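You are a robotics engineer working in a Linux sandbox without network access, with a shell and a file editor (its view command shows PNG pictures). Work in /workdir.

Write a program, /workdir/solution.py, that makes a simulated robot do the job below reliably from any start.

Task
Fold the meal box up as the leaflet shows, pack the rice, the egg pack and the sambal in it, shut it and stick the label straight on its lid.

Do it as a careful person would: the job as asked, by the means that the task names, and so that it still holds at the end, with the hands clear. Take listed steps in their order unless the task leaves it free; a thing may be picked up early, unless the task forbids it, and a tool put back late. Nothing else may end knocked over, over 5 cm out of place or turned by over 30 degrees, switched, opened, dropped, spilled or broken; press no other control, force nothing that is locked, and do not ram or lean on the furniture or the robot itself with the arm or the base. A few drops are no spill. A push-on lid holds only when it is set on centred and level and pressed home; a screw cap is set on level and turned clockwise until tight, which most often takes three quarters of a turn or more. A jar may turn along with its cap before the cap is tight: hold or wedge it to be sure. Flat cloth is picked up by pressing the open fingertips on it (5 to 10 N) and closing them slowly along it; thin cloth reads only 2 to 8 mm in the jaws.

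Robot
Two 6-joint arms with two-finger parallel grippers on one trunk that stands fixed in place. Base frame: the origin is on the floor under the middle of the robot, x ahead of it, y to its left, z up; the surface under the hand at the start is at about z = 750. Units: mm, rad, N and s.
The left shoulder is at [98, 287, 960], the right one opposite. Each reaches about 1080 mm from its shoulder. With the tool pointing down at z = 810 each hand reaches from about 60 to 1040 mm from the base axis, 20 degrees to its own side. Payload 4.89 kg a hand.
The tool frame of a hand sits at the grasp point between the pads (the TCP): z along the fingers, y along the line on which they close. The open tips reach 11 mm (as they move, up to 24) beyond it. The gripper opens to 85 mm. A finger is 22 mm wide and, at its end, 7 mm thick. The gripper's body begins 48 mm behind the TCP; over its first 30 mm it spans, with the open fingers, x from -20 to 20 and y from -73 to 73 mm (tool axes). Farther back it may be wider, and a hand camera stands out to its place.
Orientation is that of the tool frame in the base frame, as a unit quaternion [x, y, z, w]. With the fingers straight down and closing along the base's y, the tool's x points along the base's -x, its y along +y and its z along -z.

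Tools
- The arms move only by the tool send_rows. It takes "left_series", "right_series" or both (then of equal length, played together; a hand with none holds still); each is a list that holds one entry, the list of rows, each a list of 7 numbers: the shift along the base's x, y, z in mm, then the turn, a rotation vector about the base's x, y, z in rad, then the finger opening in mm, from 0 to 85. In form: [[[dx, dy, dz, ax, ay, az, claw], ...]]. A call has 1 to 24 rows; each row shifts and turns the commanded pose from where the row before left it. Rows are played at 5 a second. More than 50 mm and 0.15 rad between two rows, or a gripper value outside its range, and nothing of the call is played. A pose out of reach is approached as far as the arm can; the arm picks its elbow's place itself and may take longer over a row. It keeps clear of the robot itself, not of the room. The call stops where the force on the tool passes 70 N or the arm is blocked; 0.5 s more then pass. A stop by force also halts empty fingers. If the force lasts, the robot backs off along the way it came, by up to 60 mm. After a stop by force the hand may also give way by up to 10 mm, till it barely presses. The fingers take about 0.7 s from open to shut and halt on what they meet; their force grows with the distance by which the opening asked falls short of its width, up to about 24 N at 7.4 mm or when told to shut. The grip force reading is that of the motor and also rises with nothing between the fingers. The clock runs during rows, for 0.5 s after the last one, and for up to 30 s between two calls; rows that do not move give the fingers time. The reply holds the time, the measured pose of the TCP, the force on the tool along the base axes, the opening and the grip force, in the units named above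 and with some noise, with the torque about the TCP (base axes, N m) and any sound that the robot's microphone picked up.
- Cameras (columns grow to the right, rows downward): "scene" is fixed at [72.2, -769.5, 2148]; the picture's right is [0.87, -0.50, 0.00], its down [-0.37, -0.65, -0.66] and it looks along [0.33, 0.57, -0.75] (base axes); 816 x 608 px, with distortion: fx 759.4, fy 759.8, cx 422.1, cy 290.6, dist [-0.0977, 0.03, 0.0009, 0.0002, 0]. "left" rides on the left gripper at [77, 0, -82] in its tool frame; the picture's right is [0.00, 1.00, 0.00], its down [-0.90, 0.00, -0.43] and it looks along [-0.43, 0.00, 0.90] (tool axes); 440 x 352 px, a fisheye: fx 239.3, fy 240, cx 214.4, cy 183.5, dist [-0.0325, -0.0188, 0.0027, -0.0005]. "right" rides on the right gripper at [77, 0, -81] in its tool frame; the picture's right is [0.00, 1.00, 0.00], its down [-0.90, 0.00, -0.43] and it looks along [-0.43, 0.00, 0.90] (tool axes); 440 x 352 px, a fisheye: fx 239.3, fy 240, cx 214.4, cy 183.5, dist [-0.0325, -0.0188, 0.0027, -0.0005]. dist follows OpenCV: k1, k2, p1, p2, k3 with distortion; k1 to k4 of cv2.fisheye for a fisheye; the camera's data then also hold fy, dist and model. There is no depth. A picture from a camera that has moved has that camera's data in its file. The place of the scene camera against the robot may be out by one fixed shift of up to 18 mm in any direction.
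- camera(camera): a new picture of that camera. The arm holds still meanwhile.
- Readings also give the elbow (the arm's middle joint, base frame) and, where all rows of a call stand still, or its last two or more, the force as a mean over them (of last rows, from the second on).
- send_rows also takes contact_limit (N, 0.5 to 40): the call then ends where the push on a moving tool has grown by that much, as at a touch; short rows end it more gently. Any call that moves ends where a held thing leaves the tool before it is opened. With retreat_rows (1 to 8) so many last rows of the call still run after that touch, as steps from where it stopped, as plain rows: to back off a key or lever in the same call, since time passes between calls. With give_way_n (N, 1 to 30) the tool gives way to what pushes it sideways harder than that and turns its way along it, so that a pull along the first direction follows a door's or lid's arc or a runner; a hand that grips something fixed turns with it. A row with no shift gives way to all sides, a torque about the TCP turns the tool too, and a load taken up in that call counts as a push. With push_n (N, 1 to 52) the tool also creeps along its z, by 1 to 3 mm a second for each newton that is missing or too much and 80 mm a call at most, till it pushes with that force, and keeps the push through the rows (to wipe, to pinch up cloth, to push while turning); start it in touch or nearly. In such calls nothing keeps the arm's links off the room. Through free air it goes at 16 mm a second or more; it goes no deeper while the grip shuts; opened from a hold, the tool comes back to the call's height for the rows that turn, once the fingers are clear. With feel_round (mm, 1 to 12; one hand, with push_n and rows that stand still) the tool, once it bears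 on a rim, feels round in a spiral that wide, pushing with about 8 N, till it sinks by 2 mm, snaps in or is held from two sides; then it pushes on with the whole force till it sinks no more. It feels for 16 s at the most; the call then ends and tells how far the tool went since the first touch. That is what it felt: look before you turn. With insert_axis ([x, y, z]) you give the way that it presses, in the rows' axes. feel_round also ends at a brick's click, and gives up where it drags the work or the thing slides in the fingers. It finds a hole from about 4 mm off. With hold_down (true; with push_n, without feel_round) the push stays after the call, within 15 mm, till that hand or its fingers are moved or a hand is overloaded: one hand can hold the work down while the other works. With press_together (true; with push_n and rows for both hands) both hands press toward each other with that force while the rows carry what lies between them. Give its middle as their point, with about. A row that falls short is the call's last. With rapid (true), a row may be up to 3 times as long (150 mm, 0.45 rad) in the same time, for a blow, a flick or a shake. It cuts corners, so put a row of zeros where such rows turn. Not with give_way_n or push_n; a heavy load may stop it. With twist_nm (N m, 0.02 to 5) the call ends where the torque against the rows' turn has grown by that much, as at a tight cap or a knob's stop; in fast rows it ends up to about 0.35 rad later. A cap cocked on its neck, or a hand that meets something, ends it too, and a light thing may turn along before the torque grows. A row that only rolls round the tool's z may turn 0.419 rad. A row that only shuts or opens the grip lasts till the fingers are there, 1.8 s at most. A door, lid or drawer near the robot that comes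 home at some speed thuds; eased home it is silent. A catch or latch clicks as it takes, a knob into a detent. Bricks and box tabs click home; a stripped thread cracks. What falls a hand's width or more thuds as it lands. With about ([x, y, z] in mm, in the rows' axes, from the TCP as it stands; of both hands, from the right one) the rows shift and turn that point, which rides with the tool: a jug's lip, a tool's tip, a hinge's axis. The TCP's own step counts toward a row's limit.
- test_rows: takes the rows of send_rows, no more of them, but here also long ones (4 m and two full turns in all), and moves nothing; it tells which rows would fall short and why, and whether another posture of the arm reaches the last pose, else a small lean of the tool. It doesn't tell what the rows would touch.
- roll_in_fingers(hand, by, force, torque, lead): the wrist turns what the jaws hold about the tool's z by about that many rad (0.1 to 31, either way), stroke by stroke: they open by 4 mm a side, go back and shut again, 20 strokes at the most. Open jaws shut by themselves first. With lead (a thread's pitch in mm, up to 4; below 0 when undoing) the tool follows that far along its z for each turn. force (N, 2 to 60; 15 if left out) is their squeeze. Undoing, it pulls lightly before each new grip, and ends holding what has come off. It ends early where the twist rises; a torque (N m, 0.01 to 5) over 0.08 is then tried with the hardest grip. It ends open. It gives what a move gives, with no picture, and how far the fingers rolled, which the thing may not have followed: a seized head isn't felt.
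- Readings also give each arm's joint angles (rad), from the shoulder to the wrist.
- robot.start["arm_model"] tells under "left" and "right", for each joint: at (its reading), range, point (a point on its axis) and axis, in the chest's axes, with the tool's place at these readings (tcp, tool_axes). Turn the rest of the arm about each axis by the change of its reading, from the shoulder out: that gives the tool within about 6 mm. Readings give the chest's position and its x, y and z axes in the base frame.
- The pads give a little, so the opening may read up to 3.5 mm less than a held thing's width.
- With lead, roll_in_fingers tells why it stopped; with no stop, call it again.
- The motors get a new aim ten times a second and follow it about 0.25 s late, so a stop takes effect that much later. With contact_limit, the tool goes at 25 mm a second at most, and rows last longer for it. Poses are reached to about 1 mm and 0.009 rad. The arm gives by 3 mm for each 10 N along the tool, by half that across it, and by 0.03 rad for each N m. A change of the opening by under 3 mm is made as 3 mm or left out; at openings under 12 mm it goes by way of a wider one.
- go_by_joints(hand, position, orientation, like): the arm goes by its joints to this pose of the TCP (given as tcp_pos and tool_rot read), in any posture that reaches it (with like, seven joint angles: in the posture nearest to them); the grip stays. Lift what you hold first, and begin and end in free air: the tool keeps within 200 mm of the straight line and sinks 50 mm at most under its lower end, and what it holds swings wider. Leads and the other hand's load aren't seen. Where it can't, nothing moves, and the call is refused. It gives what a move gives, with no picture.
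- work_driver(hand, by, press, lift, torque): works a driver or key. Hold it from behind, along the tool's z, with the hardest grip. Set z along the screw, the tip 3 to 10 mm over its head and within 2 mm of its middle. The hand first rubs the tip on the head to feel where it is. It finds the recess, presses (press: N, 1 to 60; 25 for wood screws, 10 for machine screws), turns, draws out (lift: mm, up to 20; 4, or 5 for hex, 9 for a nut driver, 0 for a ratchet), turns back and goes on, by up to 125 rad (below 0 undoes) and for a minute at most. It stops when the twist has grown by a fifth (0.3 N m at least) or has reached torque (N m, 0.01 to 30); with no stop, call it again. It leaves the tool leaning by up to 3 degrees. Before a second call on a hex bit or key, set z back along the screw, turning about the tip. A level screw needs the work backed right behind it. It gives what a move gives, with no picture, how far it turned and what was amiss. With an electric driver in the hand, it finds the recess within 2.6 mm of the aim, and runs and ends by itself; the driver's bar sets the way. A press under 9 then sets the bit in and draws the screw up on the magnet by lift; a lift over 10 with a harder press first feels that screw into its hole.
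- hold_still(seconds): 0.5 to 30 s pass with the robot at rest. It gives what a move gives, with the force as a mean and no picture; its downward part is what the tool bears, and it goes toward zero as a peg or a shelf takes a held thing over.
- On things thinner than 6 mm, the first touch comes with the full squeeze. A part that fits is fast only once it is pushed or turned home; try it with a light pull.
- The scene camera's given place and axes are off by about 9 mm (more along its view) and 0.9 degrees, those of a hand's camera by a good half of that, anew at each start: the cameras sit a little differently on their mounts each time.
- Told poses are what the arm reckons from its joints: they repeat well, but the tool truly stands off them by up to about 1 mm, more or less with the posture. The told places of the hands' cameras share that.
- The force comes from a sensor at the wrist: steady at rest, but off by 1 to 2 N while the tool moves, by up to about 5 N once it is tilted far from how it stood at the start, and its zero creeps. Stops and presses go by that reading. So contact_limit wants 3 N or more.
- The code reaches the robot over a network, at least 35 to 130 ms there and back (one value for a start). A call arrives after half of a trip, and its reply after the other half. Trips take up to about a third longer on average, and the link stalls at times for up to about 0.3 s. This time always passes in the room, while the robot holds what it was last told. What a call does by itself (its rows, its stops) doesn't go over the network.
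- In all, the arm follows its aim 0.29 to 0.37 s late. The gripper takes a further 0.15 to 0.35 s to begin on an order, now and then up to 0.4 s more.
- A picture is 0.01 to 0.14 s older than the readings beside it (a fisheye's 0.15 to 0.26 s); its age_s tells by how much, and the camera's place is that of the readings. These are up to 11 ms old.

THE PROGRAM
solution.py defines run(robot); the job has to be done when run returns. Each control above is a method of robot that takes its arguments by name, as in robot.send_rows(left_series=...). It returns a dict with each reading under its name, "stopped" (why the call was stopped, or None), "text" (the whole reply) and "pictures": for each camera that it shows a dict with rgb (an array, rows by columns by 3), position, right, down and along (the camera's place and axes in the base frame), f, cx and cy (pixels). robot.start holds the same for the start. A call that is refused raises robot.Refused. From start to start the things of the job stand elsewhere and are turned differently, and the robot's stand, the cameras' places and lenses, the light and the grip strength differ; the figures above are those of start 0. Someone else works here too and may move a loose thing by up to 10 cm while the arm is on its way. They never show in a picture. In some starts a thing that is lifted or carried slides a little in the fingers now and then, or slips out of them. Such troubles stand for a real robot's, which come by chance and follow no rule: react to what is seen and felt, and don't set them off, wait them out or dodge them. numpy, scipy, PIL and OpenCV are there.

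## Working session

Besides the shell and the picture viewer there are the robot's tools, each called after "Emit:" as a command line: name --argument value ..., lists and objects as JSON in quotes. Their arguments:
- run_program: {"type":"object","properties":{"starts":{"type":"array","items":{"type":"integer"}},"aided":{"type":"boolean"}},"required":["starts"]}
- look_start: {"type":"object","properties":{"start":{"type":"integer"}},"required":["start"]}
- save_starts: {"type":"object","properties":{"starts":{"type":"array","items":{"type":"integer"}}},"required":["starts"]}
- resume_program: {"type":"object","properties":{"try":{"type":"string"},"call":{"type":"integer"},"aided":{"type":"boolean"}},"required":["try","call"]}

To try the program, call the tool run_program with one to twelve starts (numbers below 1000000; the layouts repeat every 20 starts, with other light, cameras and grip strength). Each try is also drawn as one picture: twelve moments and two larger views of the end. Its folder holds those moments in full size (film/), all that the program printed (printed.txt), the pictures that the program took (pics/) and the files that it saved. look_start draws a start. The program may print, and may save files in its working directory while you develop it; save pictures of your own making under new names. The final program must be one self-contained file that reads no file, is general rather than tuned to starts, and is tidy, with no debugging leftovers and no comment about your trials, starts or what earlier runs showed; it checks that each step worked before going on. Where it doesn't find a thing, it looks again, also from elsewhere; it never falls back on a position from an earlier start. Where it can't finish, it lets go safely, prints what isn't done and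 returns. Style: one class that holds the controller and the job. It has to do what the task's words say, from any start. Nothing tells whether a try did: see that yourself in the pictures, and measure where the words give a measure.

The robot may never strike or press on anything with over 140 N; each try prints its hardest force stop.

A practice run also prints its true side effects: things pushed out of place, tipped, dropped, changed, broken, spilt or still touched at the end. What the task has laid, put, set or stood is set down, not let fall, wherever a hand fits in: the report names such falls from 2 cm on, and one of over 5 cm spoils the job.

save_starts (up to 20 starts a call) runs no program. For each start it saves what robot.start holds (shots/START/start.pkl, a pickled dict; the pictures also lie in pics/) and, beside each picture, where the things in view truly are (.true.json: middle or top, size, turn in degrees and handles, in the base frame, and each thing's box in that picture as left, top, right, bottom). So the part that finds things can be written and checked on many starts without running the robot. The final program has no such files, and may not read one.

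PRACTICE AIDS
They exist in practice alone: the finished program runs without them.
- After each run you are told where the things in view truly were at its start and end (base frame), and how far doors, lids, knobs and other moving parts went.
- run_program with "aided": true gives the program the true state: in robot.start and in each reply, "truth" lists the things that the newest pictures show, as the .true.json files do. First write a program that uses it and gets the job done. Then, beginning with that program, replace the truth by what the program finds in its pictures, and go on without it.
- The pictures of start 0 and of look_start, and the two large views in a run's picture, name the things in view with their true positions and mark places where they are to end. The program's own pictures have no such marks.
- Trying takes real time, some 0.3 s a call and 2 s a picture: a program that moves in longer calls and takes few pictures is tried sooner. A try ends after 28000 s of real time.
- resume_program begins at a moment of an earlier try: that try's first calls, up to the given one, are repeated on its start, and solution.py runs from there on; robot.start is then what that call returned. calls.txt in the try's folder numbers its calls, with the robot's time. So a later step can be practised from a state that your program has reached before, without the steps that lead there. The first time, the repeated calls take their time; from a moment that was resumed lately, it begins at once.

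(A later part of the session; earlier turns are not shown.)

Emit:
run_program --starts '[700,701,702,703,704,705,706,707,708,709,710,711]'

```text
start 700: the program ran to its end; ended at 804 s after 491 calls; force stops 0; side effects: none; picture: runs/084_start700/film.png
truly, at the start (base frame, mm): meal box middle [505.0, 119.0, 751.0], turned -92.0 degrees; rice middle [712.0, 333.0, 768.0], turned 15.0 degrees; meal box inside top [509.0, 119.0, 753.0], turned -92.0 degrees; egg pack middle [690.0, 415.0, 768.0], turned 15.0 degrees; sambal middle [670.0, 493.0, 767.0], turned 15.0 degrees; label middle [673.0, -202.0, 825.0], turned -94.0 degrees; meal board middle [689.0, 420.0, 765.0], turned 15.0 degrees; meal box left inner wall middle [512.0, 333.0, 751.0], turned to 0.0 degrees (shut 90.0, open 0.0); meal box right wall top middle [499.0, -56.0, 751.0], turned to 0.0 degrees (shut 90.0, open 0.0); meal box right back ear middle [596.0, -6.0, 751.0], turned to 0.0 degrees (shut 90.0, open 0.0); meal box right inner wall middle [498.0, -95.0, 751.0], turned to 0.0 degrees (shut 90.0, open 0.0); meal box right outer wall middle [500.0, -16.0, 751.0], turned to -0.0 degrees (shut 90.0, open 0.0); meal box left wall top middle [511.0, 294.0, 751.0], turned to 0.0 degrees (shut 90.0, open 0.0); meal box right lid wing middle [693.0, -2.0, 751.0], turned to 0.0 degrees (shut 90.0, open 0.0); label feeder middle [710.0, -204.0, 787.0], turned -94.0 degrees; meal box right front ear middle [405.0, 0.0, 751.0], turned to -0.0 degrees (shut 90.0, open 0.0)
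truly, at the end (base frame, mm): label middle [509.0, 0.0, 824.0], turned -102.0 degrees; meal box right wall top middle [494.0, -73.0, 824.0], turned to 90.5 degrees (shut 90.0, open 0.0); meal box left wall top middle [533.0, 113.0, 824.0], turned to 92.5 degrees (shut 90.0, open 0.0); meal box right outer wall middle [493.0, -76.0, 788.0], turned to 89.6 degrees (shut 90.0, open 0.0); meal box left outer wall middle [534.0, 116.0, 788.0], turned to 89.6 degrees (shut 90.0, open 0.0); meal box left lid wing middle [533.0, 105.0, 795.0], turned to 89.2 degrees (shut 90.0, open 0.0); meal box right inner wall middle [495.0, -69.0, 788.0], turned to 88.9 degrees (shut 90.0, open 0.0); meal box left inner wall middle [532.0, 109.0, 788.0], turned to 86.9 degrees (shut 90.0, open 0.0); meal box lid middle [514.0, 20.0, 822.0], turned to 91.5 degrees (shut 90.0, open 0.0); meal board middle [689.0, 420.0, 765.0], turned 15.0 degrees; meal box front wall middle [454.0, 33.0, 788.0], turned to 89.4 degrees (shut 90.0, open 0.0); label feeder middle [710.0, -205.0, 787.0], turned -94.0 degrees
truly, parts that move: meal box left inner wall turns from 90 (shut) to 0 (open) degrees: 0 at the start, 0 to 136.2 on the way, 86.9 at the end; meal box right wall top turns from 90 (shut) to 0 (open) degrees: 0 at the start, -0.8 to 91.8 on the way, 90.5 at the end; meal box right back ear turns from 90 (shut) to 0 (open) degrees: 0 at the start, -41.1 to 153.1 on the way, 89.6 at the end; meal box right inner wall turns from 90 (shut) to 0 (open) degrees: 0 at the start, 0 to 137.6 on the way, 88.9 at the end; meal box right outer wall turns from 90 (shut) to 0 (open) degrees: -0 at the start, -0.3 to 90.4 on the way, 89.6 at the end; meal box left wall top turns from 90 (shut) to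 0 (open) degrees: 0 at the start, -0.5 to 94.4 on the way, 92.5 at the end; meal box right lid wing turns from 90 (shut) to 0 (open) degrees: 0 at the start, 0 to 151.6 on the way, 89.2 at the end; meal box right front ear turns from 90 (shut) to 0 (open) degrees: -0 at the start, -28.9 to 153.9 on the way, 89.5 at the end
The label lies 2 mm and 1.0 degrees from its place.
The box is packed, shut and labelled.

start 701: the program ran to its end; ended at 789 s after 510 calls; force stops 0; side effects: none; picture: runs/084_start701/film.png
truly, at the start (base frame, mm): meal box middle [425.0, -20.0, 751.0], turned -104.0 degrees; rice middle [581.0, 323.0, 768.0], turned -95.0 degrees; meal box inside top [429.0, -20.0, 753.0], turned -104.0 degrees; egg pack middle [666.0, 315.0, 768.0], turned -95.0 degrees; sambal middle [745.0, 307.0, 767.0], turned -95.0 degrees; label middle [609.0, -349.0, 825.0], turned -59.0 degrees; meal board middle [671.0, 314.0, 765.0], turned -95.0 degrees; label feeder middle [640.0, -330.0, 787.0], turned -59.0 degrees; meal box right lid wing middle [585.0, -176.0, 751.0], turned to 0.0 degrees (shut 90.0, open 0.0); meal box right back ear middle [489.0, -161.0, 751.0], turned to 0.0 degrees (shut 90.0, open 0.0); meal box lid middle [612.0, -65.0, 751.0], turned to -0.0 degrees (shut 90.0, open 0.0); meal box left inner wall middle [475.0, 189.0, 751.0], turned to 0.0 degrees (shut 90.0, open 0.0); meal box back wall middle [519.0, -42.0, 751.0], turned to -0.0 degrees (shut 90.0, open 0.0); meal box right outer wall middle [393.0, -151.0, 751.0], turned to -0.0 degrees (shut 90.0, open 0.0); meal box right wall top middle [384.0, -189.0, 751.0], turned to 0.0 degrees (shut 90.0, open 0.0); meal box right inner wall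 middle [374.0, -228.0, 751.0], turned to 0.0 degrees (shut 90.0, open 0.0)
truly, at the end (base frame, mm): label middle [501.0, -61.0, 824.0], turned -95.0 degrees; meal box right wall top middle [494.0, -133.0, 824.0], turned to 91.9 degrees (shut 90.0, open 0.0); meal box left wall top middle [511.0, 56.0, 825.0], turned to 89.0 degrees (shut 90.0, open 0.0); meal box right outer wall middle [493.0, -137.0, 788.0], turned to 89.6 degrees (shut 90.0, open 0.0); meal box left outer wall middle [511.0, 59.0, 788.0], turned to 89.6 degrees (shut 90.0, open 0.0); meal box right lid wing middle [496.0, -126.0, 795.0], turned to 89.2 degrees (shut 90.0, open 0.0); meal box left lid wing middle [512.0, 48.0, 795.0], turned to 89.2 degrees (shut 90.0, open 0.0); meal box right inner wall middle [494.0, -130.0, 788.0], turned to 87.5 degrees (shut 90.0, open 0.0); meal box left inner wall middle [511.0, 52.0, 789.0], turned to 90.4 degrees (shut 90.0, open 0.0); label feeder middle [640.0, -330.0, 787.0], turned -59.0 degrees; meal box lid middle [503.0, -39.0, 822.0], turned to 91.5 degrees (shut 90.0, open 0.0); meal board middle [671.0, 314.0, 765.0], turned -95.0 degrees; meal box front wall middle [442.0, -33.0, 788.0], turned to 89.4 degrees (shut 90.0, open 0.0); meal box tuck flap middle [445.0, -33.0, 787.0], turned to 88.1 degrees (shut 90.0, open 0.0); meal box back wall middle [562.0, -44.0, 788.0], turned to 90.8 degrees (shut 90.0, open 0.0)
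truly, parts that move: meal box right lid wing turns from 90 (shut) to 0 (open) degrees: 0 at the start, 0 to 153.3 on the way, 89.2 at the end; meal box right back ear turns from 90 (shut) to 0 (open) degrees: 0 at the start, -46 to 152.6 on the way, 89.6 at the end; meal box lid turns from 90 (shut) to 0 (open) degrees: -0 at the start, -0.6 to 91.5 on the way, 91.5 at the end; meal box left inner wall turns from 90 (shut) to 0 (open) degrees: 0 at the start, 0 to 135.8 on the way, 90.4 at the end; meal box back wall turns from 90 (shut) to 0 (open) degrees: -0 at the start, -0 to 153.4 on the way, 90.8 at the end; meal box right outer wall turns from 90 (shut) to 0 (open) degrees: -0 at the start, -0.1 to 90.3 on the way, 89.6 at the end; meal box right wall top turns from 90 (shut) to 0 (open) degrees: 0 at the start, -0.5 to 93.3 on the way, 91.9 at the end; meal box right inner wall turns from 90 (shut) to 0 (open) degrees: 0 at the start, 0 to 137.1 on the way, 87.5 at the end
The label lies 2 mm and 0.3 degrees from its place.
The box is packed, shut and labelled.

start 702: the program ran to its end; ended at 884 s after 543 calls; force stops 0; side effects: none; picture: runs/084_start702/film.png
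truly, at the start (base frame, mm): meal box middle [476.0, -20.0, 751.0], turned -101.0 degrees; rice middle [637.0, 351.0, 768.0], turned -102.0 degrees; meal box inside top [480.0, -20.0, 753.0], turned -101.0 degrees; egg pack middle [720.0, 334.0, 768.0], turned -102.0 degrees; sambal middle [799.0, 318.0, 767.0], turned -102.0 degrees; label middle [625.0, -317.0, 825.0], turned -110.0 degrees; meal box right lid wing middle [642.0, -169.0, 751.0], turned to 0.0 degrees (shut 90.0, open 0.0); meal box lid middle [665.0, -57.0, 751.0], turned to -0.0 degrees (shut 90.0, open 0.0); meal box right back ear middle [546.0, -158.0, 751.0], turned to 0.0 degrees (shut 90.0, open 0.0); meal box back wall middle [571.0, -39.0, 751.0], turned to -0.0 degrees (shut 90.0, open 0.0); meal box tuck flap middle [754.0, -75.0, 751.0], turned to -0.0 degrees (shut 90.0, open 0.0); meal box right outer wall middle [450.0, -152.0, 751.0], turned to -0.0 degrees (shut 90.0, open 0.0); label feeder middle [660.0, -329.0, 787.0], turned -110.0 degrees; meal board middle [725.0, 333.0, 765.0], turned -102.0 degrees; meal box left lid wing middle [687.0, 55.0, 751.0], turned to 0.0 degrees (shut 90.0, open 0.0); meal box right wall top middle [442.0, -191.0, 751.0], turned to 0.0 degrees (shut 90.0, open 0.0)
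truly, at the end (base frame, mm): label middle [523.0, -17.0, 824.0], turned -97.0 degrees; meal box left wall top middle [538.0, 94.0, 825.0], turned to 88.6 degrees (shut 90.0, open 0.0); meal box right wall top middle [514.0, -95.0, 824.0], turned to 92.8 degrees (shut 90.0, open 0.0); meal box left outer wall middle [538.0, 97.0, 788.0], turned to 89.6 degrees (shut 90.0, open 0.0); meal box right outer wall middle [513.0, -98.0, 788.0], turned to 89.6 degrees (shut 90.0, open 0.0); meal box left lid wing middle [538.0, 86.0, 795.0], turned to 89.2 degrees (shut 90.0, open 0.0); meal box right lid wing middle [516.0, -87.0, 795.0], turned to 89.2 degrees (shut 90.0, open 0.0); meal box left inner wall middle [537.0, 90.0, 789.0], turned to 90.8 degrees (shut 90.0, open 0.0); meal box right inner wall middle [514.0, -91.0, 788.0], turned to 86.6 degrees (shut 90.0, open 0.0); label feeder middle [660.0, -329.0, 787.0], turned -110.0 degrees; meal box lid middle [526.0, 0.0, 822.0], turned to 91.5 degrees (shut 90.0, open 0.0); meal board middle [725.0, 333.0, 765.0], turned -102.0 degrees; meal box front wall middle [465.0, 7.0, 788.0], turned to 89.4 degrees (shut 90.0, open 0.0); meal box back wall middle [585.0, -8.0, 788.0], turned to 90.8 degrees (shut 90.0, open 0.0)
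truly, parts that move: meal box right lid wing turns from 90 (shut) to 0 (open) degrees: 0 at the start, 0 to 151.5 on the way, 89.2 at the end; meal box lid turns from 90 (shut) to 0 (open) degrees: -0 at the start, -0 to 91.5 on the way, 91.5 at the end; meal box right back ear turns from 90 (shut) to 0 (open) degrees: 0 at the start, -43.7 to 151.1 on the way, 89.6 at the end; meal box back wall turns from 90 (shut) to 0 (open) degrees: -0 at the start, -0 to 152.7 on the way, 90.8 at the end; meal box tuck flap turns from 90 (shut) to 0 (open) degrees: -0 at the start, -2.3 to 115.7 on the way, 88.1 at the end; meal box right outer wall turns from 90 (shut) to 0 (open) degrees: -0 at the start, -0.1 to 90.4 on the way, 89.6 at the end; meal box left lid wing turns from 90 (shut) to 0 (open) degrees: 0 at the start, 0 to 150.4 on the way, 89.2 at the end; meal box right wall top turns from 90 (shut) to 0 (open) degrees: 0 at the start, -0.4 to 94.3 on the way, 92.8 at the end
Trouble (lift the back wall): the back stands at 2 degrees
The label lies 3 mm and 0.1 degrees from its place.
The box is packed, shut and labelled.

start 703: the program ran to its end; ended at 834 s after 544 calls; force stops 0; side effects: none; picture: runs/084_start703/film.png
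truly, at the start (base frame, mm): meal box middle [642.0, 77.0, 751.0], turned -119.0 degrees; rice middle [561.0, 445.0, 768.0], turned -101.0 degrees; meal box inside top [646.0, 75.0, 753.0], turned -119.0 degrees; egg pack middle [644.0, 429.0, 768.0], turned -101.0 degrees; sambal middle [723.0, 414.0, 767.0], turned -101.0 degrees; label middle [739.0, -235.0, 825.0], turned -75.0 degrees; meal board middle [649.0, 428.0, 765.0], turned -101.0 degrees; meal box left front ear middle [617.0, 230.0, 751.0], turned to -0.0 degrees (shut 90.0, open 0.0); meal box left wall top middle [727.0, 230.0, 751.0], turned to 0.0 degrees (shut 90.0, open 0.0); meal box left inner wall middle [746.0, 265.0, 751.0], turned to 0.0 degrees (shut 90.0, open 0.0); meal box right wall top middle [558.0, -76.0, 751.0], turned to 0.0 degrees (shut 90.0, open 0.0); meal box front wall middle [558.0, 124.0, 751.0], turned to 0.0 degrees (shut 90.0, open 0.0); meal box right inner wall middle [539.0, -110.0, 751.0], turned to 0.0 degrees (shut 90.0, open 0.0); meal box left outer wall middle [707.0, 195.0, 751.0], turned to -0.0 degrees (shut 90.0, open 0.0); meal box right outer wall middle [577.0, -41.0, 751.0], turned to -0.0 degrees (shut 90.0, open 0.0); meal box right front ear middle [500.0, 16.0, 751.0], turned to -0.0 degrees (shut 90.0, open 0.0)
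truly, at the end (base frame, mm): label middle [615.0, 31.0, 824.0], turned -100.0 degrees; meal box right wall top middle [601.0, -42.0, 824.0], turned to 93.1 degrees (shut 90.0, open 0.0); meal box left wall top middle [633.0, 145.0, 825.0], turned to 89.9 degrees (shut 90.0, open 0.0); meal box right outer wall middle [601.0, -46.0, 788.0], turned to 89.6 degrees (shut 90.0, open 0.0); meal box left outer wall middle [634.0, 149.0, 788.0], turned to 89.6 degrees (shut 90.0, open 0.0); meal box right lid wing middle [604.0, -35.0, 795.0], turned to 89.2 degrees (shut 90.0, open 0.0); meal box right inner wall middle [602.0, -39.0, 788.0], turned to 86.3 degrees (shut 90.0, open 0.0); meal box left inner wall middle [633.0, 142.0, 789.0], turned to 89.5 degrees (shut 90.0, open 0.0); meal board middle [649.0, 428.0, 765.0], turned -101.0 degrees; label feeder middle [774.0, -225.0, 787.0], turned -75.0 degrees; meal box lid middle [618.0, 51.0, 822.0], turned to 91.5 degrees (shut 90.0, open 0.0); meal box front wall middle [557.0, 62.0, 788.0], turned to 89.4 degrees (shut 90.0, open 0.0)
truly, parts that move: meal box left front ear turns from 90 (shut) to 0 (open) degrees: -0 at the start, -27.8 to 155 on the way, 89.5 at the end; meal box left wall top turns from 90 (shut) to 0 (open) degrees: 0 at the start, -0.6 to 91.5 on the way, 89.9 at the end; meal box left inner wall turns from 90 (shut) to 0 (open) degrees: 0 at the start, 0 to 135.3 on the way, 89.5 at the end; meal box right wall top turns from 90 (shut) to 0 (open) degrees: 0 at the start, -0.8 to 94.4 on the way, 93.1 at the end; meal box front wall turns from 90 (shut) to 0 (open) degrees: 0 at the start, 0 to 148.7 on the way, 89.4 at the end; meal box right inner wall turns from 90 (shut) to 0 (open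) degrees: 0 at the start, 0 to 136.6 on the way, 86.3 at the end; meal box left outer wall turns from 90 (shut) to 0 (open) degrees: -0 at the start, -0.3 to 90.3 on the way, 89.6 at the end; meal box right outer wall turns from 90 (shut) to 0 (open) degrees: -0 at the start, -0 to 90.3 on the way, 89.6 at the end
The label lies 1 mm and 1.2 degrees from its place.
The box is packed, shut and labelled.

start 704: the program ran to its end; ended at 778 s after 498 calls; force stops 0; side effects: none; picture: runs/084_start704/film.png
truly, at the start (base frame, mm): meal box middle [539.0, 93.0, 751.0], turned -85.0 degrees; rice middle [567.0, 423.0, 768.0], turned -104.0 degrees; meal box inside top [543.0, 94.0, 753.0], turned -85.0 degrees; egg pack middle [650.0, 401.0, 768.0], turned -104.0 degrees; sambal middle [727.0, 381.0, 767.0], turned -104.0 degrees; label middle [629.0, -336.0, 825.0], turned -57.0 degrees; meal box left inner wall middle [522.0, 307.0, 751.0], turned to 0.0 degrees (shut 90.0, open 0.0); meal box right outer wall middle [550.0, -41.0, 751.0], turned to -0.0 degrees (shut 90.0, open 0.0); meal box left wall top middle [525.0, 268.0, 751.0], turned to 0.0 degrees (shut 90.0, open 0.0); meal box right wall top middle [553.0, -81.0, 751.0], turned to 0.0 degrees (shut 90.0, open 0.0); meal box right back ear middle [644.0, -21.0, 751.0], turned to 0.0 degrees (shut 90.0, open 0.0); meal box right inner wall middle [556.0, -120.0, 751.0], turned to 0.0 degrees (shut 90.0, open 0.0); meal box left outer wall middle [528.0, 228.0, 751.0], turned to -0.0 degrees (shut 90.0, open 0.0); meal box right front ear middle [454.0, -36.0, 751.0], turned to -0.0 degrees (shut 90.0, open 0.0); meal board middle [654.0, 400.0, 765.0], turned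 -104.0 degrees; meal box left front ear middle [434.0, 208.0, 751.0], turned to -0.0 degrees (shut 90.0, open 0.0)
truly, at the end (base frame, mm): label middle [548.0, 29.0, 824.0], turned -92.0 degrees; meal box left wall top middle [552.0, 148.0, 824.0], turned to 92.1 degrees (shut 90.0, open 0.0); meal box right wall top middle [546.0, -43.0, 824.0], turned to 92.9 degrees (shut 90.0, open 0.0); meal box left outer wall middle [552.0, 151.0, 788.0], turned to 89.6 degrees (shut 90.0, open 0.0); meal box right outer wall middle [546.0, -46.0, 788.0], turned to 89.6 degrees (shut 90.0, open 0.0); meal box left lid wing middle [553.0, 140.0, 795.0], turned to 89.2 degrees (shut 90.0, open 0.0); meal box right lid wing middle [548.0, -35.0, 795.0], turned to 89.2 degrees (shut 90.0, open 0.0); meal box left inner wall middle [552.0, 144.0, 788.0], turned to 87.3 degrees (shut 90.0, open 0.0); meal box right inner wall middle [547.0, -39.0, 788.0], turned to 86.6 degrees (shut 90.0, open 0.0); label feeder middle [660.0, -316.0, 787.0], turned -57.0 degrees; meal board middle [654.0, 400.0, 765.0], turned -104.0 degrees; meal box lid middle [550.0, 52.0, 822.0], turned to 91.5 degrees (shut 90.0, open 0.0); meal box front wall middle [488.0, 54.0, 788.0], turned to 89.4 degrees (shut 90.0, open 0.0); meal box back wall middle [609.0, 51.0, 788.0], turned to 90.8 degrees (shut 90.0, open 0.0)
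truly, parts that move: meal box left inner wall turns from 90 (shut) to 0 (open) degrees: 0 at the start, -0.1 to 136.7 on the way, 87.3 at the end; meal box right outer wall turns from 90 (shut) to 0 (open) degrees: -0 at the start, -0.3 to 90.4 on the way, 89.6 at the end; meal box left wall top turns from 90 (shut) to 0 (open) degrees: 0 at the start, -0.6 to 93.9 on the way, 92.1 at the end; meal box right wall top turns from 90 (shut) to 0 (open) degrees: 0 at the start, -0.6 to 94.3 on the way, 92.9 at the end; meal box right back ear turns from 90 (shut) to 0 (open) degrees: 0 at the start, -42.7 to 147.3 on the way, 89.6 at the end; meal box right inner wall turns from 90 (shut) to 0 (open) degrees: 0 at the start, 0 to 136.7 on the way, 86.6 at the end; meal box left outer wall turns from 90 (shut) to 0 (open) degrees: -0 at the start, -0 to 90.3 on the way, 89.6 at the end; meal box right front ear turns from 90 (shut) to 0 (open) degrees: -0 at the start, -10.4 to 151.2 on the way, 89.5 at the end
The label lies 4 mm and 1.1 degrees from its place.
The box is packed, shut and labelled.

start 705: the program ran to its end; ended at 764 s after 497 calls; force stops 0; side effects: none; picture: runs/084_start705/film.png
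truly, at the start (base frame, mm): meal box middle [585.0, 34.0, 751.0], turned -77.0 degrees; rice middle [791.0, 365.0, 768.0], turned 69.0 degrees; meal box inside top [589.0, 35.0, 753.0], turned -77.0 degrees; egg pack middle [712.0, 396.0, 768.0], turned 69.0 degrees; sambal middle [637.0, 425.0, 767.0], turned 69.0 degrees; label middle [692.0, -321.0, 825.0], turned -104.0 degrees; meal box right wall top middle [626.0, -136.0, 751.0], turned to 0.0 degrees (shut 90.0, open 0.0); meal box right inner wall middle [635.0, -174.0, 751.0], turned to 0.0 degrees (shut 90.0, open 0.0); meal box right outer wall middle [617.0, -97.0, 751.0], turned to -0.0 degrees (shut 90.0, open 0.0); meal board middle [707.0, 398.0, 765.0], turned 69.0 degrees; meal box right back ear middle [707.0, -62.0, 751.0], turned to 0.0 degrees (shut 90.0, open 0.0); meal box right front ear middle [521.0, -107.0, 751.0], turned to -0.0 degrees (shut 90.0, open 0.0); label feeder middle [728.0, -330.0, 787.0], turned -104.0 degrees; meal box right lid wing middle [799.0, -32.0, 751.0], turned to 0.0 degrees (shut 90.0, open 0.0); meal box back wall middle [680.0, 57.0, 751.0], turned to -0.0 degrees (shut 90.0, open 0.0); meal box front wall middle [491.0, 11.0, 751.0], turned to 0.0 degrees (shut 90.0, open 0.0)
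truly, at the end (base frame, mm): label middle [586.0, 33.0, 824.0], turned -90.0 degrees; meal box right wall top middle [587.0, -43.0, 824.0], turned to 92.1 degrees (shut 90.0, open 0.0); meal box left wall top middle [586.0, 148.0, 824.0], turned to 92.3 degrees (shut 90.0, open 0.0); meal box right outer wall middle [587.0, -46.0, 788.0], turned to 89.6 degrees (shut 90.0, open 0.0); meal box left outer wall middle [586.0, 151.0, 788.0], turned to 89.6 degrees (shut 90.0, open 0.0); meal box right lid wing middle [589.0, -35.0, 795.0], turned to 89.2 degrees (shut 90.0, open 0.0); meal box right inner wall middle [587.0, -39.0, 788.0], turned to 87.3 degrees (shut 90.0, open 0.0); meal box left inner wall middle [586.0, 144.0, 788.0], turned to 87.1 degrees (shut 90.0, open 0.0); meal board middle [707.0, 398.0, 765.0], turned 69.0 degrees; label feeder middle [728.0, -330.0, 787.0], turned -104.0 degrees; meal box lid middle [587.0, 53.0, 822.0], turned to 91.5 degrees (shut 90.0, open 0.0); meal box front wall middle [526.0, 52.0, 788.0], turned to 89.4 degrees (shut 90.0, open 0.0)
truly, parts that move: meal box right wall top turns from 90 (shut) to 0 (open) degrees: 0 at the start, -0.4 to 93.4 on the way, 92.1 at the end; meal box right inner wall turns from 90 (shut) to 0 (open) degrees: 0 at the start, 0 to 136.7 on the way, 87.3 at the end; meal box right outer wall turns from 90 (shut) to 0 (open) degrees: -0 at the start, -0.3 to 90.3 on the way, 89.6 at the end; meal box right back ear turns from 90 (shut) to 0 (open) degrees: 0 at the start, -38.5 to 151.2 on the way, 89.6 at the end; meal box right front ear turns from 90 (shut) to 0 (open) degrees: -0 at the start, -11 to 152.4 on the way, 89.5 at the end; meal box right lid wing turns from 90 (shut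) to 0 (open) degrees: 0 at the start, 0 to 153.1 on the way, 89.2 at the end; meal box back wall turns from 90 (shut) to 0 (open) degrees: -0 at the start, -0 to 151.3 on the way, 90.8 at the end; meal box front wall turns from 90 (shut) to 0 (open) degrees: 0 at the start, 0 to 149 on the way, 89.4 at the end
The label lies 3 mm and 0.2 degrees from its place.
The box is packed, shut and labelled.

start 706: the program ran to its end; ended at 828 s after 532 calls; force stops 0; side effects: none; picture: runs/084_start706/film.png
truly, at the start (base frame, mm): meal box middle [422.0, 36.0, 751.0], turned -87.0 degrees; rice middle [573.0, 299.0, 768.0], turned -12.0 degrees; meal box inside top [426.0, 36.0, 753.0], turned -87.0 degrees; egg pack middle [590.0, 382.0, 768.0], turned -12.0 degrees; sambal middle [607.0, 460.0, 767.0], turned -12.0 degrees; label middle [501.0, -329.0, 825.0], turned -92.0 degrees; meal board middle [591.0, 387.0, 765.0], turned -12.0 degrees; meal box right back ear middle [525.0, -80.0, 751.0], turned to 0.0 degrees (shut 90.0, open 0.0); meal box right lid wing middle [621.0, -67.0, 751.0], turned to 0.0 degrees (shut 90.0, open 0.0); meal box right wall top middle [432.0, -139.0, 751.0], turned to 0.0 degrees (shut 90.0, open 0.0); meal box right outer wall middle [430.0, -99.0, 751.0], turned to -0.0 degrees (shut 90.0, open 0.0); meal box right inner wall middle [435.0, -178.0, 751.0], turned to 0.0 degrees (shut 90.0, open 0.0); label feeder middle [538.0, -331.0, 787.0], turned -92.0 degrees; meal box back wall middle [519.0, 42.0, 751.0], turned to -0.0 degrees (shut 90.0, open 0.0); meal box lid middle [614.0, 47.0, 751.0], turned to -0.0 degrees (shut 90.0, open 0.0); meal box left inner wall middle [409.0, 250.0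, 751.0], turned to 0.0 degrees (shut 90.0, open 0.0)
truly, at the end (base frame, mm): label middle [575.0, 11.0, 824.0], turned -74.0 degrees; meal box left wall top middle [544.0, 121.0, 824.0], turned to 92.9 degrees (shut 90.0, open 0.0); meal box right wall top middle [596.0, -62.0, 824.0], turned to 93.1 degrees (shut 90.0, open 0.0); meal box left outer wall middle [543.0, 125.0, 788.0], turned to 89.6 degrees (shut 90.0, open 0.0); meal box right outer wall middle [597.0, -65.0, 788.0], turned to 89.6 degrees (shut 90.0, open 0.0); meal box right lid wing middle [595.0, -54.0, 795.0], turned to 89.2 degrees (shut 90.0, open 0.0); meal box left inner wall middle [545.0, 118.0, 788.0], turned to 86.6 degrees (shut 90.0, open 0.0); label feeder middle [538.0, -331.0, 787.0], turned -92.0 degrees; meal box right inner wall middle [595.0, -58.0, 788.0], turned to 86.3 degrees (shut 90.0, open 0.0); meal board middle [591.0, 387.0, 765.0], turned -12.0 degrees; meal box lid middle [571.0, 30.0, 822.0], turned to 91.5 degrees (shut 90.0, open 0.0); meal box front wall middle [511.0, 13.0, 788.0], turned to 89.4 degrees (shut 90.0, open 0.0); meal box tuck flap middle [514.0, 14.0, 787.0], turned to 88.1 degrees (shut 90.0, open 0.0); meal box back wall middle [628.0, 46.0, 788.0], turned to 90.8 degrees (shut 90.0, open 0.0); meal box leaflet middle [905.0, 5.0, 883.0], turned -90.0 degrees
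truly, parts that move: meal box right back ear turns from 90 (shut) to 0 (open) degrees: 0 at the start, -48.1 to 147.7 on the way, 89.6 at the end; meal box right lid wing turns from 90 (shut) to 0 (open) degrees: 0 at the start, 0 to 148.3 on the way, 89.2 at the end; meal box right wall top turns from 90 (shut) to 0 (open) degrees: 0 at the start, -0.1 to 94.4 on the way, 93.1 at the end; meal box right outer wall turns from 90 (shut) to 0 (open) degrees: -0 at the start, -0 to 90.4 on the way, 89.6 at the end; meal box right inner wall turns from 90 (shut) to 0 (open) degrees: 0 at the start, 0 to 136.9 on the way, 86.3 at the end; meal box back wall turns from 90 (shut) to 0 (open) degrees: -0 at the start, -0 to 154 on the way, 90.8 at the end; meal box lid turns from 90 (shut) to 0 (open) degrees: -0 at the start, -1.4 to 91.5 on the way, 91.5 at the end; meal box left inner wall turns from 90 (shut) to 0 (open) degrees: 0 at the start, 0 to 135.9 on the way, 86.6 at the end
The label lies 1 mm and 0.8 degrees from its place.
The box is packed, shut and labelled.

start 707: the program ran to its end; ended at 830 s after 520 calls; force stops 0; side effects: none; picture: runs/084_start707/film.png
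truly, at the start (base frame, mm): meal box middle [376.0, -76.0, 751.0], turned -86.0 degrees; rice middle [647.0, 336.0, 768.0], turned 163.0 degrees; meal box inside top [380.0, -76.0, 753.0], turned -86.0 degrees; egg pack middle [622.0, 255.0, 768.0], turned 163.0 degrees; sambal middle [598.0, 179.0, 767.0], turned 163.0 degrees; label middle [530.0, -462.0, 825.0], turned -79.0 degrees; meal box right lid wing middle [576.0, -177.0, 751.0], turned to 0.0 degrees (shut 90.0, open 0.0); meal box right back ear middle [480.0, -191.0, 751.0], turned to 0.0 degrees (shut 90.0, open 0.0); meal box lid middle [568.0, -63.0, 751.0], turned to -0.0 degrees (shut 90.0, open 0.0); meal box back wall middle [473.0, -70.0, 751.0], turned to -0.0 degrees (shut 90.0, open 0.0); meal box tuck flap middle [660.0, -57.0, 751.0], turned to -0.0 degrees (shut 90.0, open 0.0); meal box right outer wall middle [385.0, -211.0, 751.0], turned to -0.0 degrees (shut 90.0, open 0.0); meal box right wall top middle [388.0, -250.0, 751.0], turned to 0.0 degrees (shut 90.0, open 0.0); meal board middle [620.0, 250.0, 765.0], turned 163.0 degrees; meal box right inner wall middle [390.0, -290.0, 751.0], turned to 0.0 degrees (shut 90.0, open 0.0); meal box left lid wing middle [561.0, 51.0, 751.0], turned to 0.0 degrees (shut 90.0, open 0.0)
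truly, at the end (base frame, mm): label middle [525.0, -82.0, 824.0], turned -106.0 degrees; meal box right wall top middle [504.0, -154.0, 825.0], turned to 87.1 degrees (shut 90.0, open 0.0); meal box left wall top middle [557.0, 29.0, 825.0], turned to 90.0 degrees (shut 90.0, open 0.0); meal board middle [620.0, 250.0, 765.0], turned 163.0 degrees; meal box right outer wall middle [503.0, -157.0, 788.0], turned to 89.6 degrees (shut 90.0, open 0.0); meal box left outer wall middle [558.0, 32.0, 788.0], turned to 89.6 degrees (shut 90.0, open 0.0); meal box right lid wing middle [508.0, -147.0, 795.0], turned to 89.2 degrees (shut 90.0, open 0.0); meal box right inner wall middle [505.0, -151.0, 789.0], turned to 92.3 degrees (shut 90.0, open 0.0); meal box left inner wall middle [556.0, 25.0, 789.0], turned to 89.4 degrees (shut 90.0, open 0.0); label feeder middle [567.0, -455.0, 787.0], turned -79.0 degrees; meal box lid middle [531.0, -63.0, 822.0], turned to 91.5 degrees (shut 90.0, open 0.0); meal box front wall middle [472.0, -46.0, 788.0], turned to 89.4 degrees (shut 90.0, open 0.0); meal box tuck flap middle [475.0, -47.0, 787.0], turned to 88.1 degrees (shut 90.0, open 0.0); meal box back wall middle [589.0, -80.0, 788.0], turned to 90.8 degrees (shut 90.0, open 0.0); meal box leaflet middle [882.0, -105.0, 883.0], turned -88.0 degrees
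truly, parts that move: meal box right lid wing turns from 90 (shut) to 0 (open) degrees: 0 at the start, 0 to 149.7 on the way, 89.2 at the end; meal box right back ear turns from 90 (shut) to 0 (open) degrees: 0 at the start, -44.3 to 149.3 on the way, 89.5 at the end; meal box lid turns from 90 (shut) to 0 (open) degrees: -0 at the start, -0 to 91.5 on the way, 91.5 at the end; meal box back wall turns from 90 (shut) to 0 (open) degrees: -0 at the start, -0 to 152.8 on the way, 90.8 at the end; meal box tuck flap turns from 90 (shut) to 0 (open) degrees: -0 at the start, -1.8 to 114.8 on the way, 88.1 at the end; meal box right outer wall turns from 90 (shut) to 0 (open) degrees: -0 at the start, -0.1 to 90.3 on the way, 89.6 at the end; meal box right wall top turns from 90 (shut) to 0 (open) degrees: 0 at the start, -0.5 to 87.9 on the way, 87.1 at the end; meal box right inner wall turns from 90 (shut) to 0 (open) degrees: 0 at the start, 0 to 137.1 on the way, 92.3 at the end
The label lies 1 mm and 0.1 degrees from its place.
The box is packed, shut and labelled.

start 708: the program ran to its end; ended at 817 s after 510 calls; force stops 0; side effects: none; picture: runs/084_start708/film.png
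truly, at the start (base frame, mm): meal box middle [515.0, 74.0, 751.0], turned -90.0 degrees; rice middle [590.0, 389.0, 768.0], turned -111.0 degrees; meal box inside top [519.0, 74.0, 753.0], turned -90.0 degrees; egg pack middle [669.0, 359.0, 768.0], turned -111.0 degrees; sambal middle [744.0, 330.0, 767.0], turned -111.0 degrees; label middle [596.0, -317.0, 825.0], turned -68.0 degrees; label feeder middle [630.0, -303.0, 787.0], turned -68.0 degrees; meal box right inner wall middle [513.0, -140.0, 751.0], turned to 0.0 degrees (shut 90.0, open 0.0); meal box right wall top middle [514.0, -101.0, 751.0], turned to 0.0 degrees (shut 90.0, open 0.0); meal box right back ear middle [610.0, -49.0, 751.0], turned to 0.0 degrees (shut 90.0, open 0.0); meal box right outer wall middle [514.0, -61.0, 751.0], turned to -0.0 degrees (shut 90.0, open 0.0); meal box right lid wing middle [706.0, -41.0, 751.0], turned to 0.0 degrees (shut 90.0, open 0.0); meal box right front ear middle [418.0, -48.0, 751.0], turned to -0.0 degrees (shut 90.0, open 0.0); meal box back wall middle [612.0, 73.0, 751.0], turned to -0.0 degrees (shut 90.0, open 0.0); meal box lid middle [707.0, 73.0, 751.0], turned to -0.0 degrees (shut 90.0, open 0.0); meal box left inner wall middle [516.0, 288.0, 751.0], turned to 0.0 degrees (shut 90.0, open 0.0)
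truly, at the end (base frame, mm): label middle [520.0, -6.0, 824.0], turned -95.0 degrees; meal box left wall top middle [528.0, 110.0, 824.0], turned to 92.3 degrees (shut 90.0, open 0.0); meal box right wall top middle [512.0, -80.0, 825.0], turned to 90.1 degrees (shut 90.0, open 0.0); meal box left outer wall middle [528.0, 113.0, 788.0], turned to 89.6 degrees (shut 90.0, open 0.0); meal box right outer wall middle [512.0, -83.0, 788.0], turned to 89.6 degrees (shut 90.0, open 0.0); meal box left lid wing middle [529.0, 102.0, 795.0], turned to 89.2 degrees (shut 90.0, open 0.0); meal box right lid wing middle [515.0, -72.0, 795.0], turned to 89.2 degrees (shut 90.0, open 0.0); meal box left inner wall middle [528.0, 106.0, 788.0], turned to 87.1 degrees (shut 90.0, open 0.0); meal box right inner wall middle [513.0, -76.0, 789.0], turned to 89.3 degrees (shut 90.0, open 0.0); label feeder middle [630.0, -304.0, 787.0], turned -68.0 degrees; meal box lid middle [521.0, 15.0, 822.0], turned to 91.5 degrees (shut 90.0, open 0.0); meal board middle [674.0, 357.0, 765.0], turned -111.0 degrees; meal box front wall middle [459.0, 20.0, 788.0], turned to 89.4 degrees (shut 90.0, open 0.0)
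truly, parts that move: meal box right inner wall turns from 90 (shut) to 0 (open) degrees: 0 at the start, 0 to 136.1 on the way, 89.3 at the end; meal box right wall top turns from 90 (shut) to 0 (open) degrees: 0 at the start, -0.3 to 90.8 on the way, 90.1 at the end; meal box right back ear turns from 90 (shut) to 0 (open) degrees: 0 at the start, -43.5 to 152.1 on the way, 89.5 at the end; meal box right outer wall turns from 90 (shut) to 0 (open) degrees: -0 at the start, -0.3 to 90.4 on the way, 89.6 at the end; meal box right lid wing turns from 90 (shut) to 0 (open) degrees: 0 at the start, 0 to 147.8 on the way, 89.2 at the end; meal box right front ear turns from 90 (shut) to 0 (open) degrees: -0 at the start, -29 to 152.8 on the way, 89.5 at the end; meal box back wall turns from 90 (shut) to 0 (open) degrees: -0 at the start, -0 to 152.7 on the way, 90.8 at the end; meal box lid turns from 90 (shut) to 0 (open) degrees: -0 at the start, -0.4 to 91.5 on the way, 91.5 at the end
The label lies 1 mm and 0.5 degrees from its place.
The box is packed, shut and labelled.

start 709: the program ran to its end; ended at 818 s after 509 calls; force stops 0; side effects: none; picture: runs/084_start709/film.png
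truly, at the start (base frame, mm): meal box middle [561.0, -30.0, 751.0], turned -74.0 degrees; rice middle [478.0, 290.0, 768.0], turned -58.0 degrees; meal box inside top [565.0, -29.0, 753.0], turned -74.0 degrees; egg pack middle [550.0, 335.0, 768.0], turned -58.0 degrees; sambal middle [618.0, 377.0, 767.0], turned -58.0 degrees; label middle [641.0, -390.0, 825.0], turned -103.0 degrees; meal box right outer wall middle [598.0, -160.0, 751.0], turned to -0.0 degrees (shut 90.0, open 0.0); meal box right front ear middle [502.0, -173.0, 751.0], turned to -0.0 degrees (shut 90.0, open 0.0); meal box front wall middle [468.0, -56.0, 751.0], turned to 0.0 degrees (shut 90.0, open 0.0); meal box right wall top middle [608.0, -198.0, 751.0], turned to 0.0 degrees (shut 90.0, open 0.0); meal board middle [555.0, 337.0, 765.0], turned -58.0 degrees; meal box right back ear middle [686.0, -122.0, 751.0], turned to 0.0 degrees (shut 90.0, open 0.0); meal box right inner wall middle [619.0, -236.0, 751.0], turned to 0.0 degrees (shut 90.0, open 0.0); meal box back wall middle [655.0, -4.0, 751.0], turned to -0.0 degrees (shut 90.0, open 0.0); meal box left front ear middle [436.0, 62.0, 751.0], turned to -0.0 degrees (shut 90.0, open 0.0); meal box left outer wall middle [525.0, 100.0, 751.0], turned to -0.0 degrees (shut 90.0, open 0.0)
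truly, at the end (base frame, mm): label middle [569.0, -43.0, 824.0], turned -89.0 degrees; meal box right wall top middle [569.0, -117.0, 824.0], turned to 93.1 degrees (shut 90.0, open 0.0); meal box left wall top middle [563.0, 73.0, 824.0], turned to 91.9 degrees (shut 90.0, open 0.0); meal box right outer wall middle [569.0, -120.0, 788.0], turned to 89.6 degrees (shut 90.0, open 0.0); meal box left outer wall middle [563.0, 77.0, 788.0], turned to 89.6 degrees (shut 90.0, open 0.0); meal box right lid wing middle [570.0, -109.0, 795.0], turned to 89.2 degrees (shut 90.0, open 0.0); meal box left lid wing middle [565.0, 65.0, 795.0], turned to 89.2 degrees (shut 90.0, open 0.0); meal box right inner wall middle [569.0, -113.0, 788.0], turned to 86.3 degrees (shut 90.0, open 0.0); meal box left inner wall middle [563.0, 69.0, 788.0], turned to 87.5 degrees (shut 90.0, open 0.0); meal board middle [555.0, 337.0, 765.0], turned -58.0 degrees; label feeder middle [677.0, -399.0, 787.0], turned -103.0 degrees; meal box lid middle [567.0, -22.0, 822.0], turned to 91.5 degrees (shut 90.0, open 0.0); meal box front wall middle [505.0, -24.0, 788.0], turned to 89.4 degrees (shut 90.0, open 0.0); meal box tuck flap middle [508.0, -24.0, 787.0], turned to 88.1 degrees (shut 90.0, open 0.0); meal box back wall middle [626.0, -20.0, 788.0], turned to 90.8 degrees (shut 90.0, open 0.0)
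truly, parts that move: meal box right outer wall turns from 90 (shut) to 0 (open) degrees: -0 at the start, -0.3 to 90.4 on the way, 89.6 at the end; meal box right front ear turns from 90 (shut) to 0 (open) degrees: -0 at the start, -10 to 151.6 on the way, 89.5 at the end; meal box front wall turns from 90 (shut) to 0 (open) degrees: 0 at the start, 0 to 148.2 on the way, 89.4 at the end; meal box right wall top turns from 90 (shut) to 0 (open) degrees: 0 at the start, -0.6 to 94.4 on the way, 93.1 at the end; meal box right back ear turns from 90 (shut) to 0 (open) degrees: 0 at the start, -38.8 to 149.4 on the way, 89.6 at the end; meal box right inner wall turns from 90 (shut) to 0 (open) degrees: 0 at the start, 0 to 137.1 on the way, 86.3 at the end; meal box back wall turns from 90 (shut) to 0 (open) degrees: -0 at the start, -0 to 151.4 on the way, 90.8 at the end; meal box left front ear turns from 90 (shut) to 0 (open) degrees: -0 at the start, -27.4 to 152.3 on the way, 89.5 at the end
The label lies 2 mm and 1.6 degrees from its place.
The box is packed, shut and labelled.

start 710: the program ran to its end; ended at 782 s after 508 calls; force stops 0; side effects: none; picture: runs/084_start710/film.png
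truly, at the start (base frame, mm): meal box middle [488.0, 66.0, 751.0], turned -109.0 degrees; rice middle [543.0, 419.0, 768.0], turned -100.0 degrees; meal box inside top [492.0, 65.0, 753.0], turned -109.0 degrees; egg pack middle [626.0, 405.0, 768.0], turned -100.0 degrees; sambal middle [705.0, 391.0, 767.0], turned -100.0 degrees; label middle [631.0, -290.0, 825.0], turned -96.0 degrees; meal box left inner wall middle [560.0, 268.0, 751.0], turned to 0.0 degrees (shut 90.0, open 0.0); meal board middle [631.0, 404.0, 765.0], turned -100.0 degrees; meal box right back ear middle [538.0, -81.0, 751.0], turned to 0.0 degrees (shut 90.0, open 0.0); meal box back wall middle [580.0, 34.0, 751.0], turned to -0.0 degrees (shut 90.0, open 0.0); meal box left wall top middle [547.0, 231.0, 751.0], turned to 0.0 degrees (shut 90.0, open 0.0); meal box right lid wing middle [632.0, -106.0, 751.0], turned to 0.0 degrees (shut 90.0, open 0.0); meal box left front ear middle [439.0, 213.0, 751.0], turned to -0.0 degrees (shut 90.0, open 0.0); meal box right outer wall middle [443.0, -61.0, 751.0], turned to -0.0 degrees (shut 90.0, open 0.0); meal box lid middle [670.0, 2.0, 751.0], turned to -0.0 degrees (shut 90.0, open 0.0); meal box right wall top middle [430.0, -99.0, 751.0], turned to 0.0 degrees (shut 90.0, open 0.0)
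truly, at the end (base frame, mm): label middle [547.0, 33.0, 824.0], turned -90.0 degrees; meal box left wall top middle [546.0, 147.0, 824.0], turned to 92.5 degrees (shut 90.0, open 0.0); meal box right wall top middle [546.0, -43.0, 824.0], turned to 93.3 degrees (shut 90.0, open 0.0); meal box right outer wall middle [546.0, -47.0, 788.0], turned to 89.6 degrees (shut 90.0, open 0.0); meal box left outer wall middle [546.0, 150.0, 788.0], turned to 89.6 degrees (shut 90.0, open 0.0); meal box left lid wing middle [548.0, 139.0, 795.0], turned to 89.2 degrees (shut 90.0, open 0.0); meal box right lid wing middle [548.0, -36.0, 795.0], turned to 89.2 degrees (shut 90.0, open 0.0); meal box left inner wall middle [546.0, 143.0, 788.0], turned to 86.9 degrees (shut 90.0, open 0.0); meal box right inner wall middle [546.0, -40.0, 788.0], turned to 86.1 degrees (shut 90.0, open 0.0); label feeder middle [667.0, -294.0, 787.0], turned -96.0 degrees; meal board middle [631.0, 404.0, 765.0], turned -100.0 degrees; meal box lid middle [547.0, 52.0, 822.0], turned to 91.5 degrees (shut 90.0, open 0.0); meal box front wall middle [485.0, 52.0, 788.0], turned to 89.4 degrees (shut 90.0, open 0.0); meal box tuck flap middle [489.0, 52.0, 787.0], turned to 88.1 degrees (shut 90.0, open 0.0)
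truly, parts that move: meal box left inner wall turns from 90 (shut) to 0 (open) degrees: 0 at the start, 0 to 136.2 on the way, 86.9 at the end; meal box right back ear turns from 90 (shut) to 0 (open) degrees: 0 at the start, -40.5 to 152.2 on the way, 89.6 at the end; meal box back wall turns from 90 (shut) to 0 (open) degrees: -0 at the start, -0 to 151.7 on the way, 90.8 at the end; meal box left wall top turns from 90 (shut) to 0 (open) degrees: 0 at the start, -0.5 to 94.4 on the way, 92.5 at the end; meal box right lid wing turns from 90 (shut) to 0 (open) degrees: 0 at the start, 0 to 151 on the way, 89.2 at the end; meal box left front ear turns from 90 (shut) to 0 (open) degrees: -0 at the start, -28 to 154.6 on the way, 89.5 at the end; meal box right outer wall turns from 90 (shut) to 0 (open) degrees: -0 at the start, -0.1 to 90.4 on the way, 89.6 at the end; meal box lid turns from 90 (shut) to 0 (open) degrees: -0 at the start, -1.2 to 91.5 on the way, 91.5 at the end
The label lies 1 mm and 0.2 degrees from its place.
The box is packed, shut and labelled.

start 711: the program ran to its end; ended at 883 s after 556 calls; force stops 0; side effects: none; picture: runs/084_start711/film.png
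truly, at the start (base frame, mm): meal box middle [505.0, -77.0, 751.0], turned -127.0 degrees; rice middle [556.0, 255.0, 768.0], turned 48.0 degrees; meal box inside top [508.0, -79.0, 753.0], turned -127.0 degrees; egg pack middle [492.0, 311.0, 768.0], turned 48.0 degrees; sambal middle [432.0, 364.0, 767.0], turned 48.0 degrees; label middle [624.0, -431.0, 825.0], turned -84.0 degrees; meal board middle [488.0, 314.0, 765.0], turned 48.0 degrees; meal box back wall middle [583.0, -135.0, 751.0], turned to -0.0 degrees (shut 90.0, open 0.0); meal box left inner wall middle [633.0, 95.0, 751.0], turned to 0.0 degrees (shut 90.0, open 0.0); meal box right back ear middle [509.0, -232.0, 751.0], turned to 0.0 degrees (shut 90.0, open 0.0); meal box lid middle [659.0, -192.0, 751.0], turned to -0.0 degrees (shut 90.0, open 0.0); meal box right outer wall middle [424.0, -185.0, 751.0], turned to -0.0 degrees (shut 90.0, open 0.0); meal box left back ear middle [655.0, -36.0, 751.0], turned to 0.0 degrees (shut 90.0, open 0.0); meal box right lid wing middle [591.0, -284.0, 751.0], turned to 0.0 degrees (shut 90.0, open 0.0); meal box left wall top middle [609.0, 63.0, 751.0], turned to 0.0 degrees (shut 90.0, open 0.0); meal box front wall middle [427.0, -19.0, 751.0], turned to 0.0 degrees (shut 90.0, open 0.0)
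truly, at the end (base frame, mm): label middle [512.0, -134.0, 824.0], turned -91.0 degrees; meal box right wall top middle [509.0, -208.0, 825.0], turned to 88.2 degrees (shut 90.0, open 0.0); meal box left wall top middle [511.0, -18.0, 825.0], turned to 85.0 degrees (shut 90.0, open 0.0); meal box right outer wall middle [509.0, -211.0, 788.0], turned to 89.6 degrees (shut 90.0, open 0.0); meal box left outer wall middle [511.0, -14.0, 788.0], turned to 89.6 degrees (shut 90.0, open 0.0); meal box right lid wing middle [511.0, -200.0, 795.0], turned to 89.2 degrees (shut 90.0, open 0.0); meal box right inner wall middle [509.0, -204.0, 789.0], turned to 91.3 degrees (shut 90.0, open 0.0); meal box left inner wall middle [511.0, -21.0, 789.0], turned to 94.4 degrees (shut 90.0, open 0.0); label feeder middle [661.0, -427.0, 787.0], turned -84.0 degrees; meal box lid middle [511.0, -113.0, 822.0], turned to 91.5 degrees (shut 90.0, open 0.0); meal board middle [488.0, 314.0, 765.0], turned 48.0 degrees; meal box front wall middle [449.0, -112.0, 788.0], turned to 89.4 degrees (shut 90.0, open 0.0); meal box back wall middle [570.0, -113.0, 788.0], turned to 90.8 degrees (shut 90.0, open 0.0)
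truly, parts that move: meal box back wall turns from 90 (shut) to 0 (open) degrees: -0 at the start, -0 to 151.3 on the way, 90.8 at the end; meal box left inner wall turns from 90 (shut) to 0 (open) degrees: 0 at the start, 0 to 135.6 on the way, 94.4 at the end; meal box right back ear turns from 90 (shut) to 0 (open) degrees: 0 at the start, -38.6 to 153.4 on the way, 89.6 at the end; meal box lid turns from 90 (shut) to 0 (open) degrees: -0 at the start, -0.2 to 91.5 on the way, 91.5 at the end; meal box right outer wall turns from 90 (shut) to 0 (open) degrees: -0 at the start, -0.1 to 90.3 on the way, 89.6 at the end; meal box left back ear turns from 90 (shut) to 0 (open) degrees: 0 at the start, -38.6 to 148.2 on the way, 89.6 at the end; meal box right lid wing turns from 90 (shut) to 0 (open) degrees: 0 at the start, 0 to 148.8 on the way, 89.2 at the end; meal box left wall top turns from 90 (shut) to 0 (open) degrees: 0 at the start, -0.5 to 86 on the way, 85 at the end
The label lies 1 mm and 1.0 degrees from its place.
The box is packed, shut and labelled.
```

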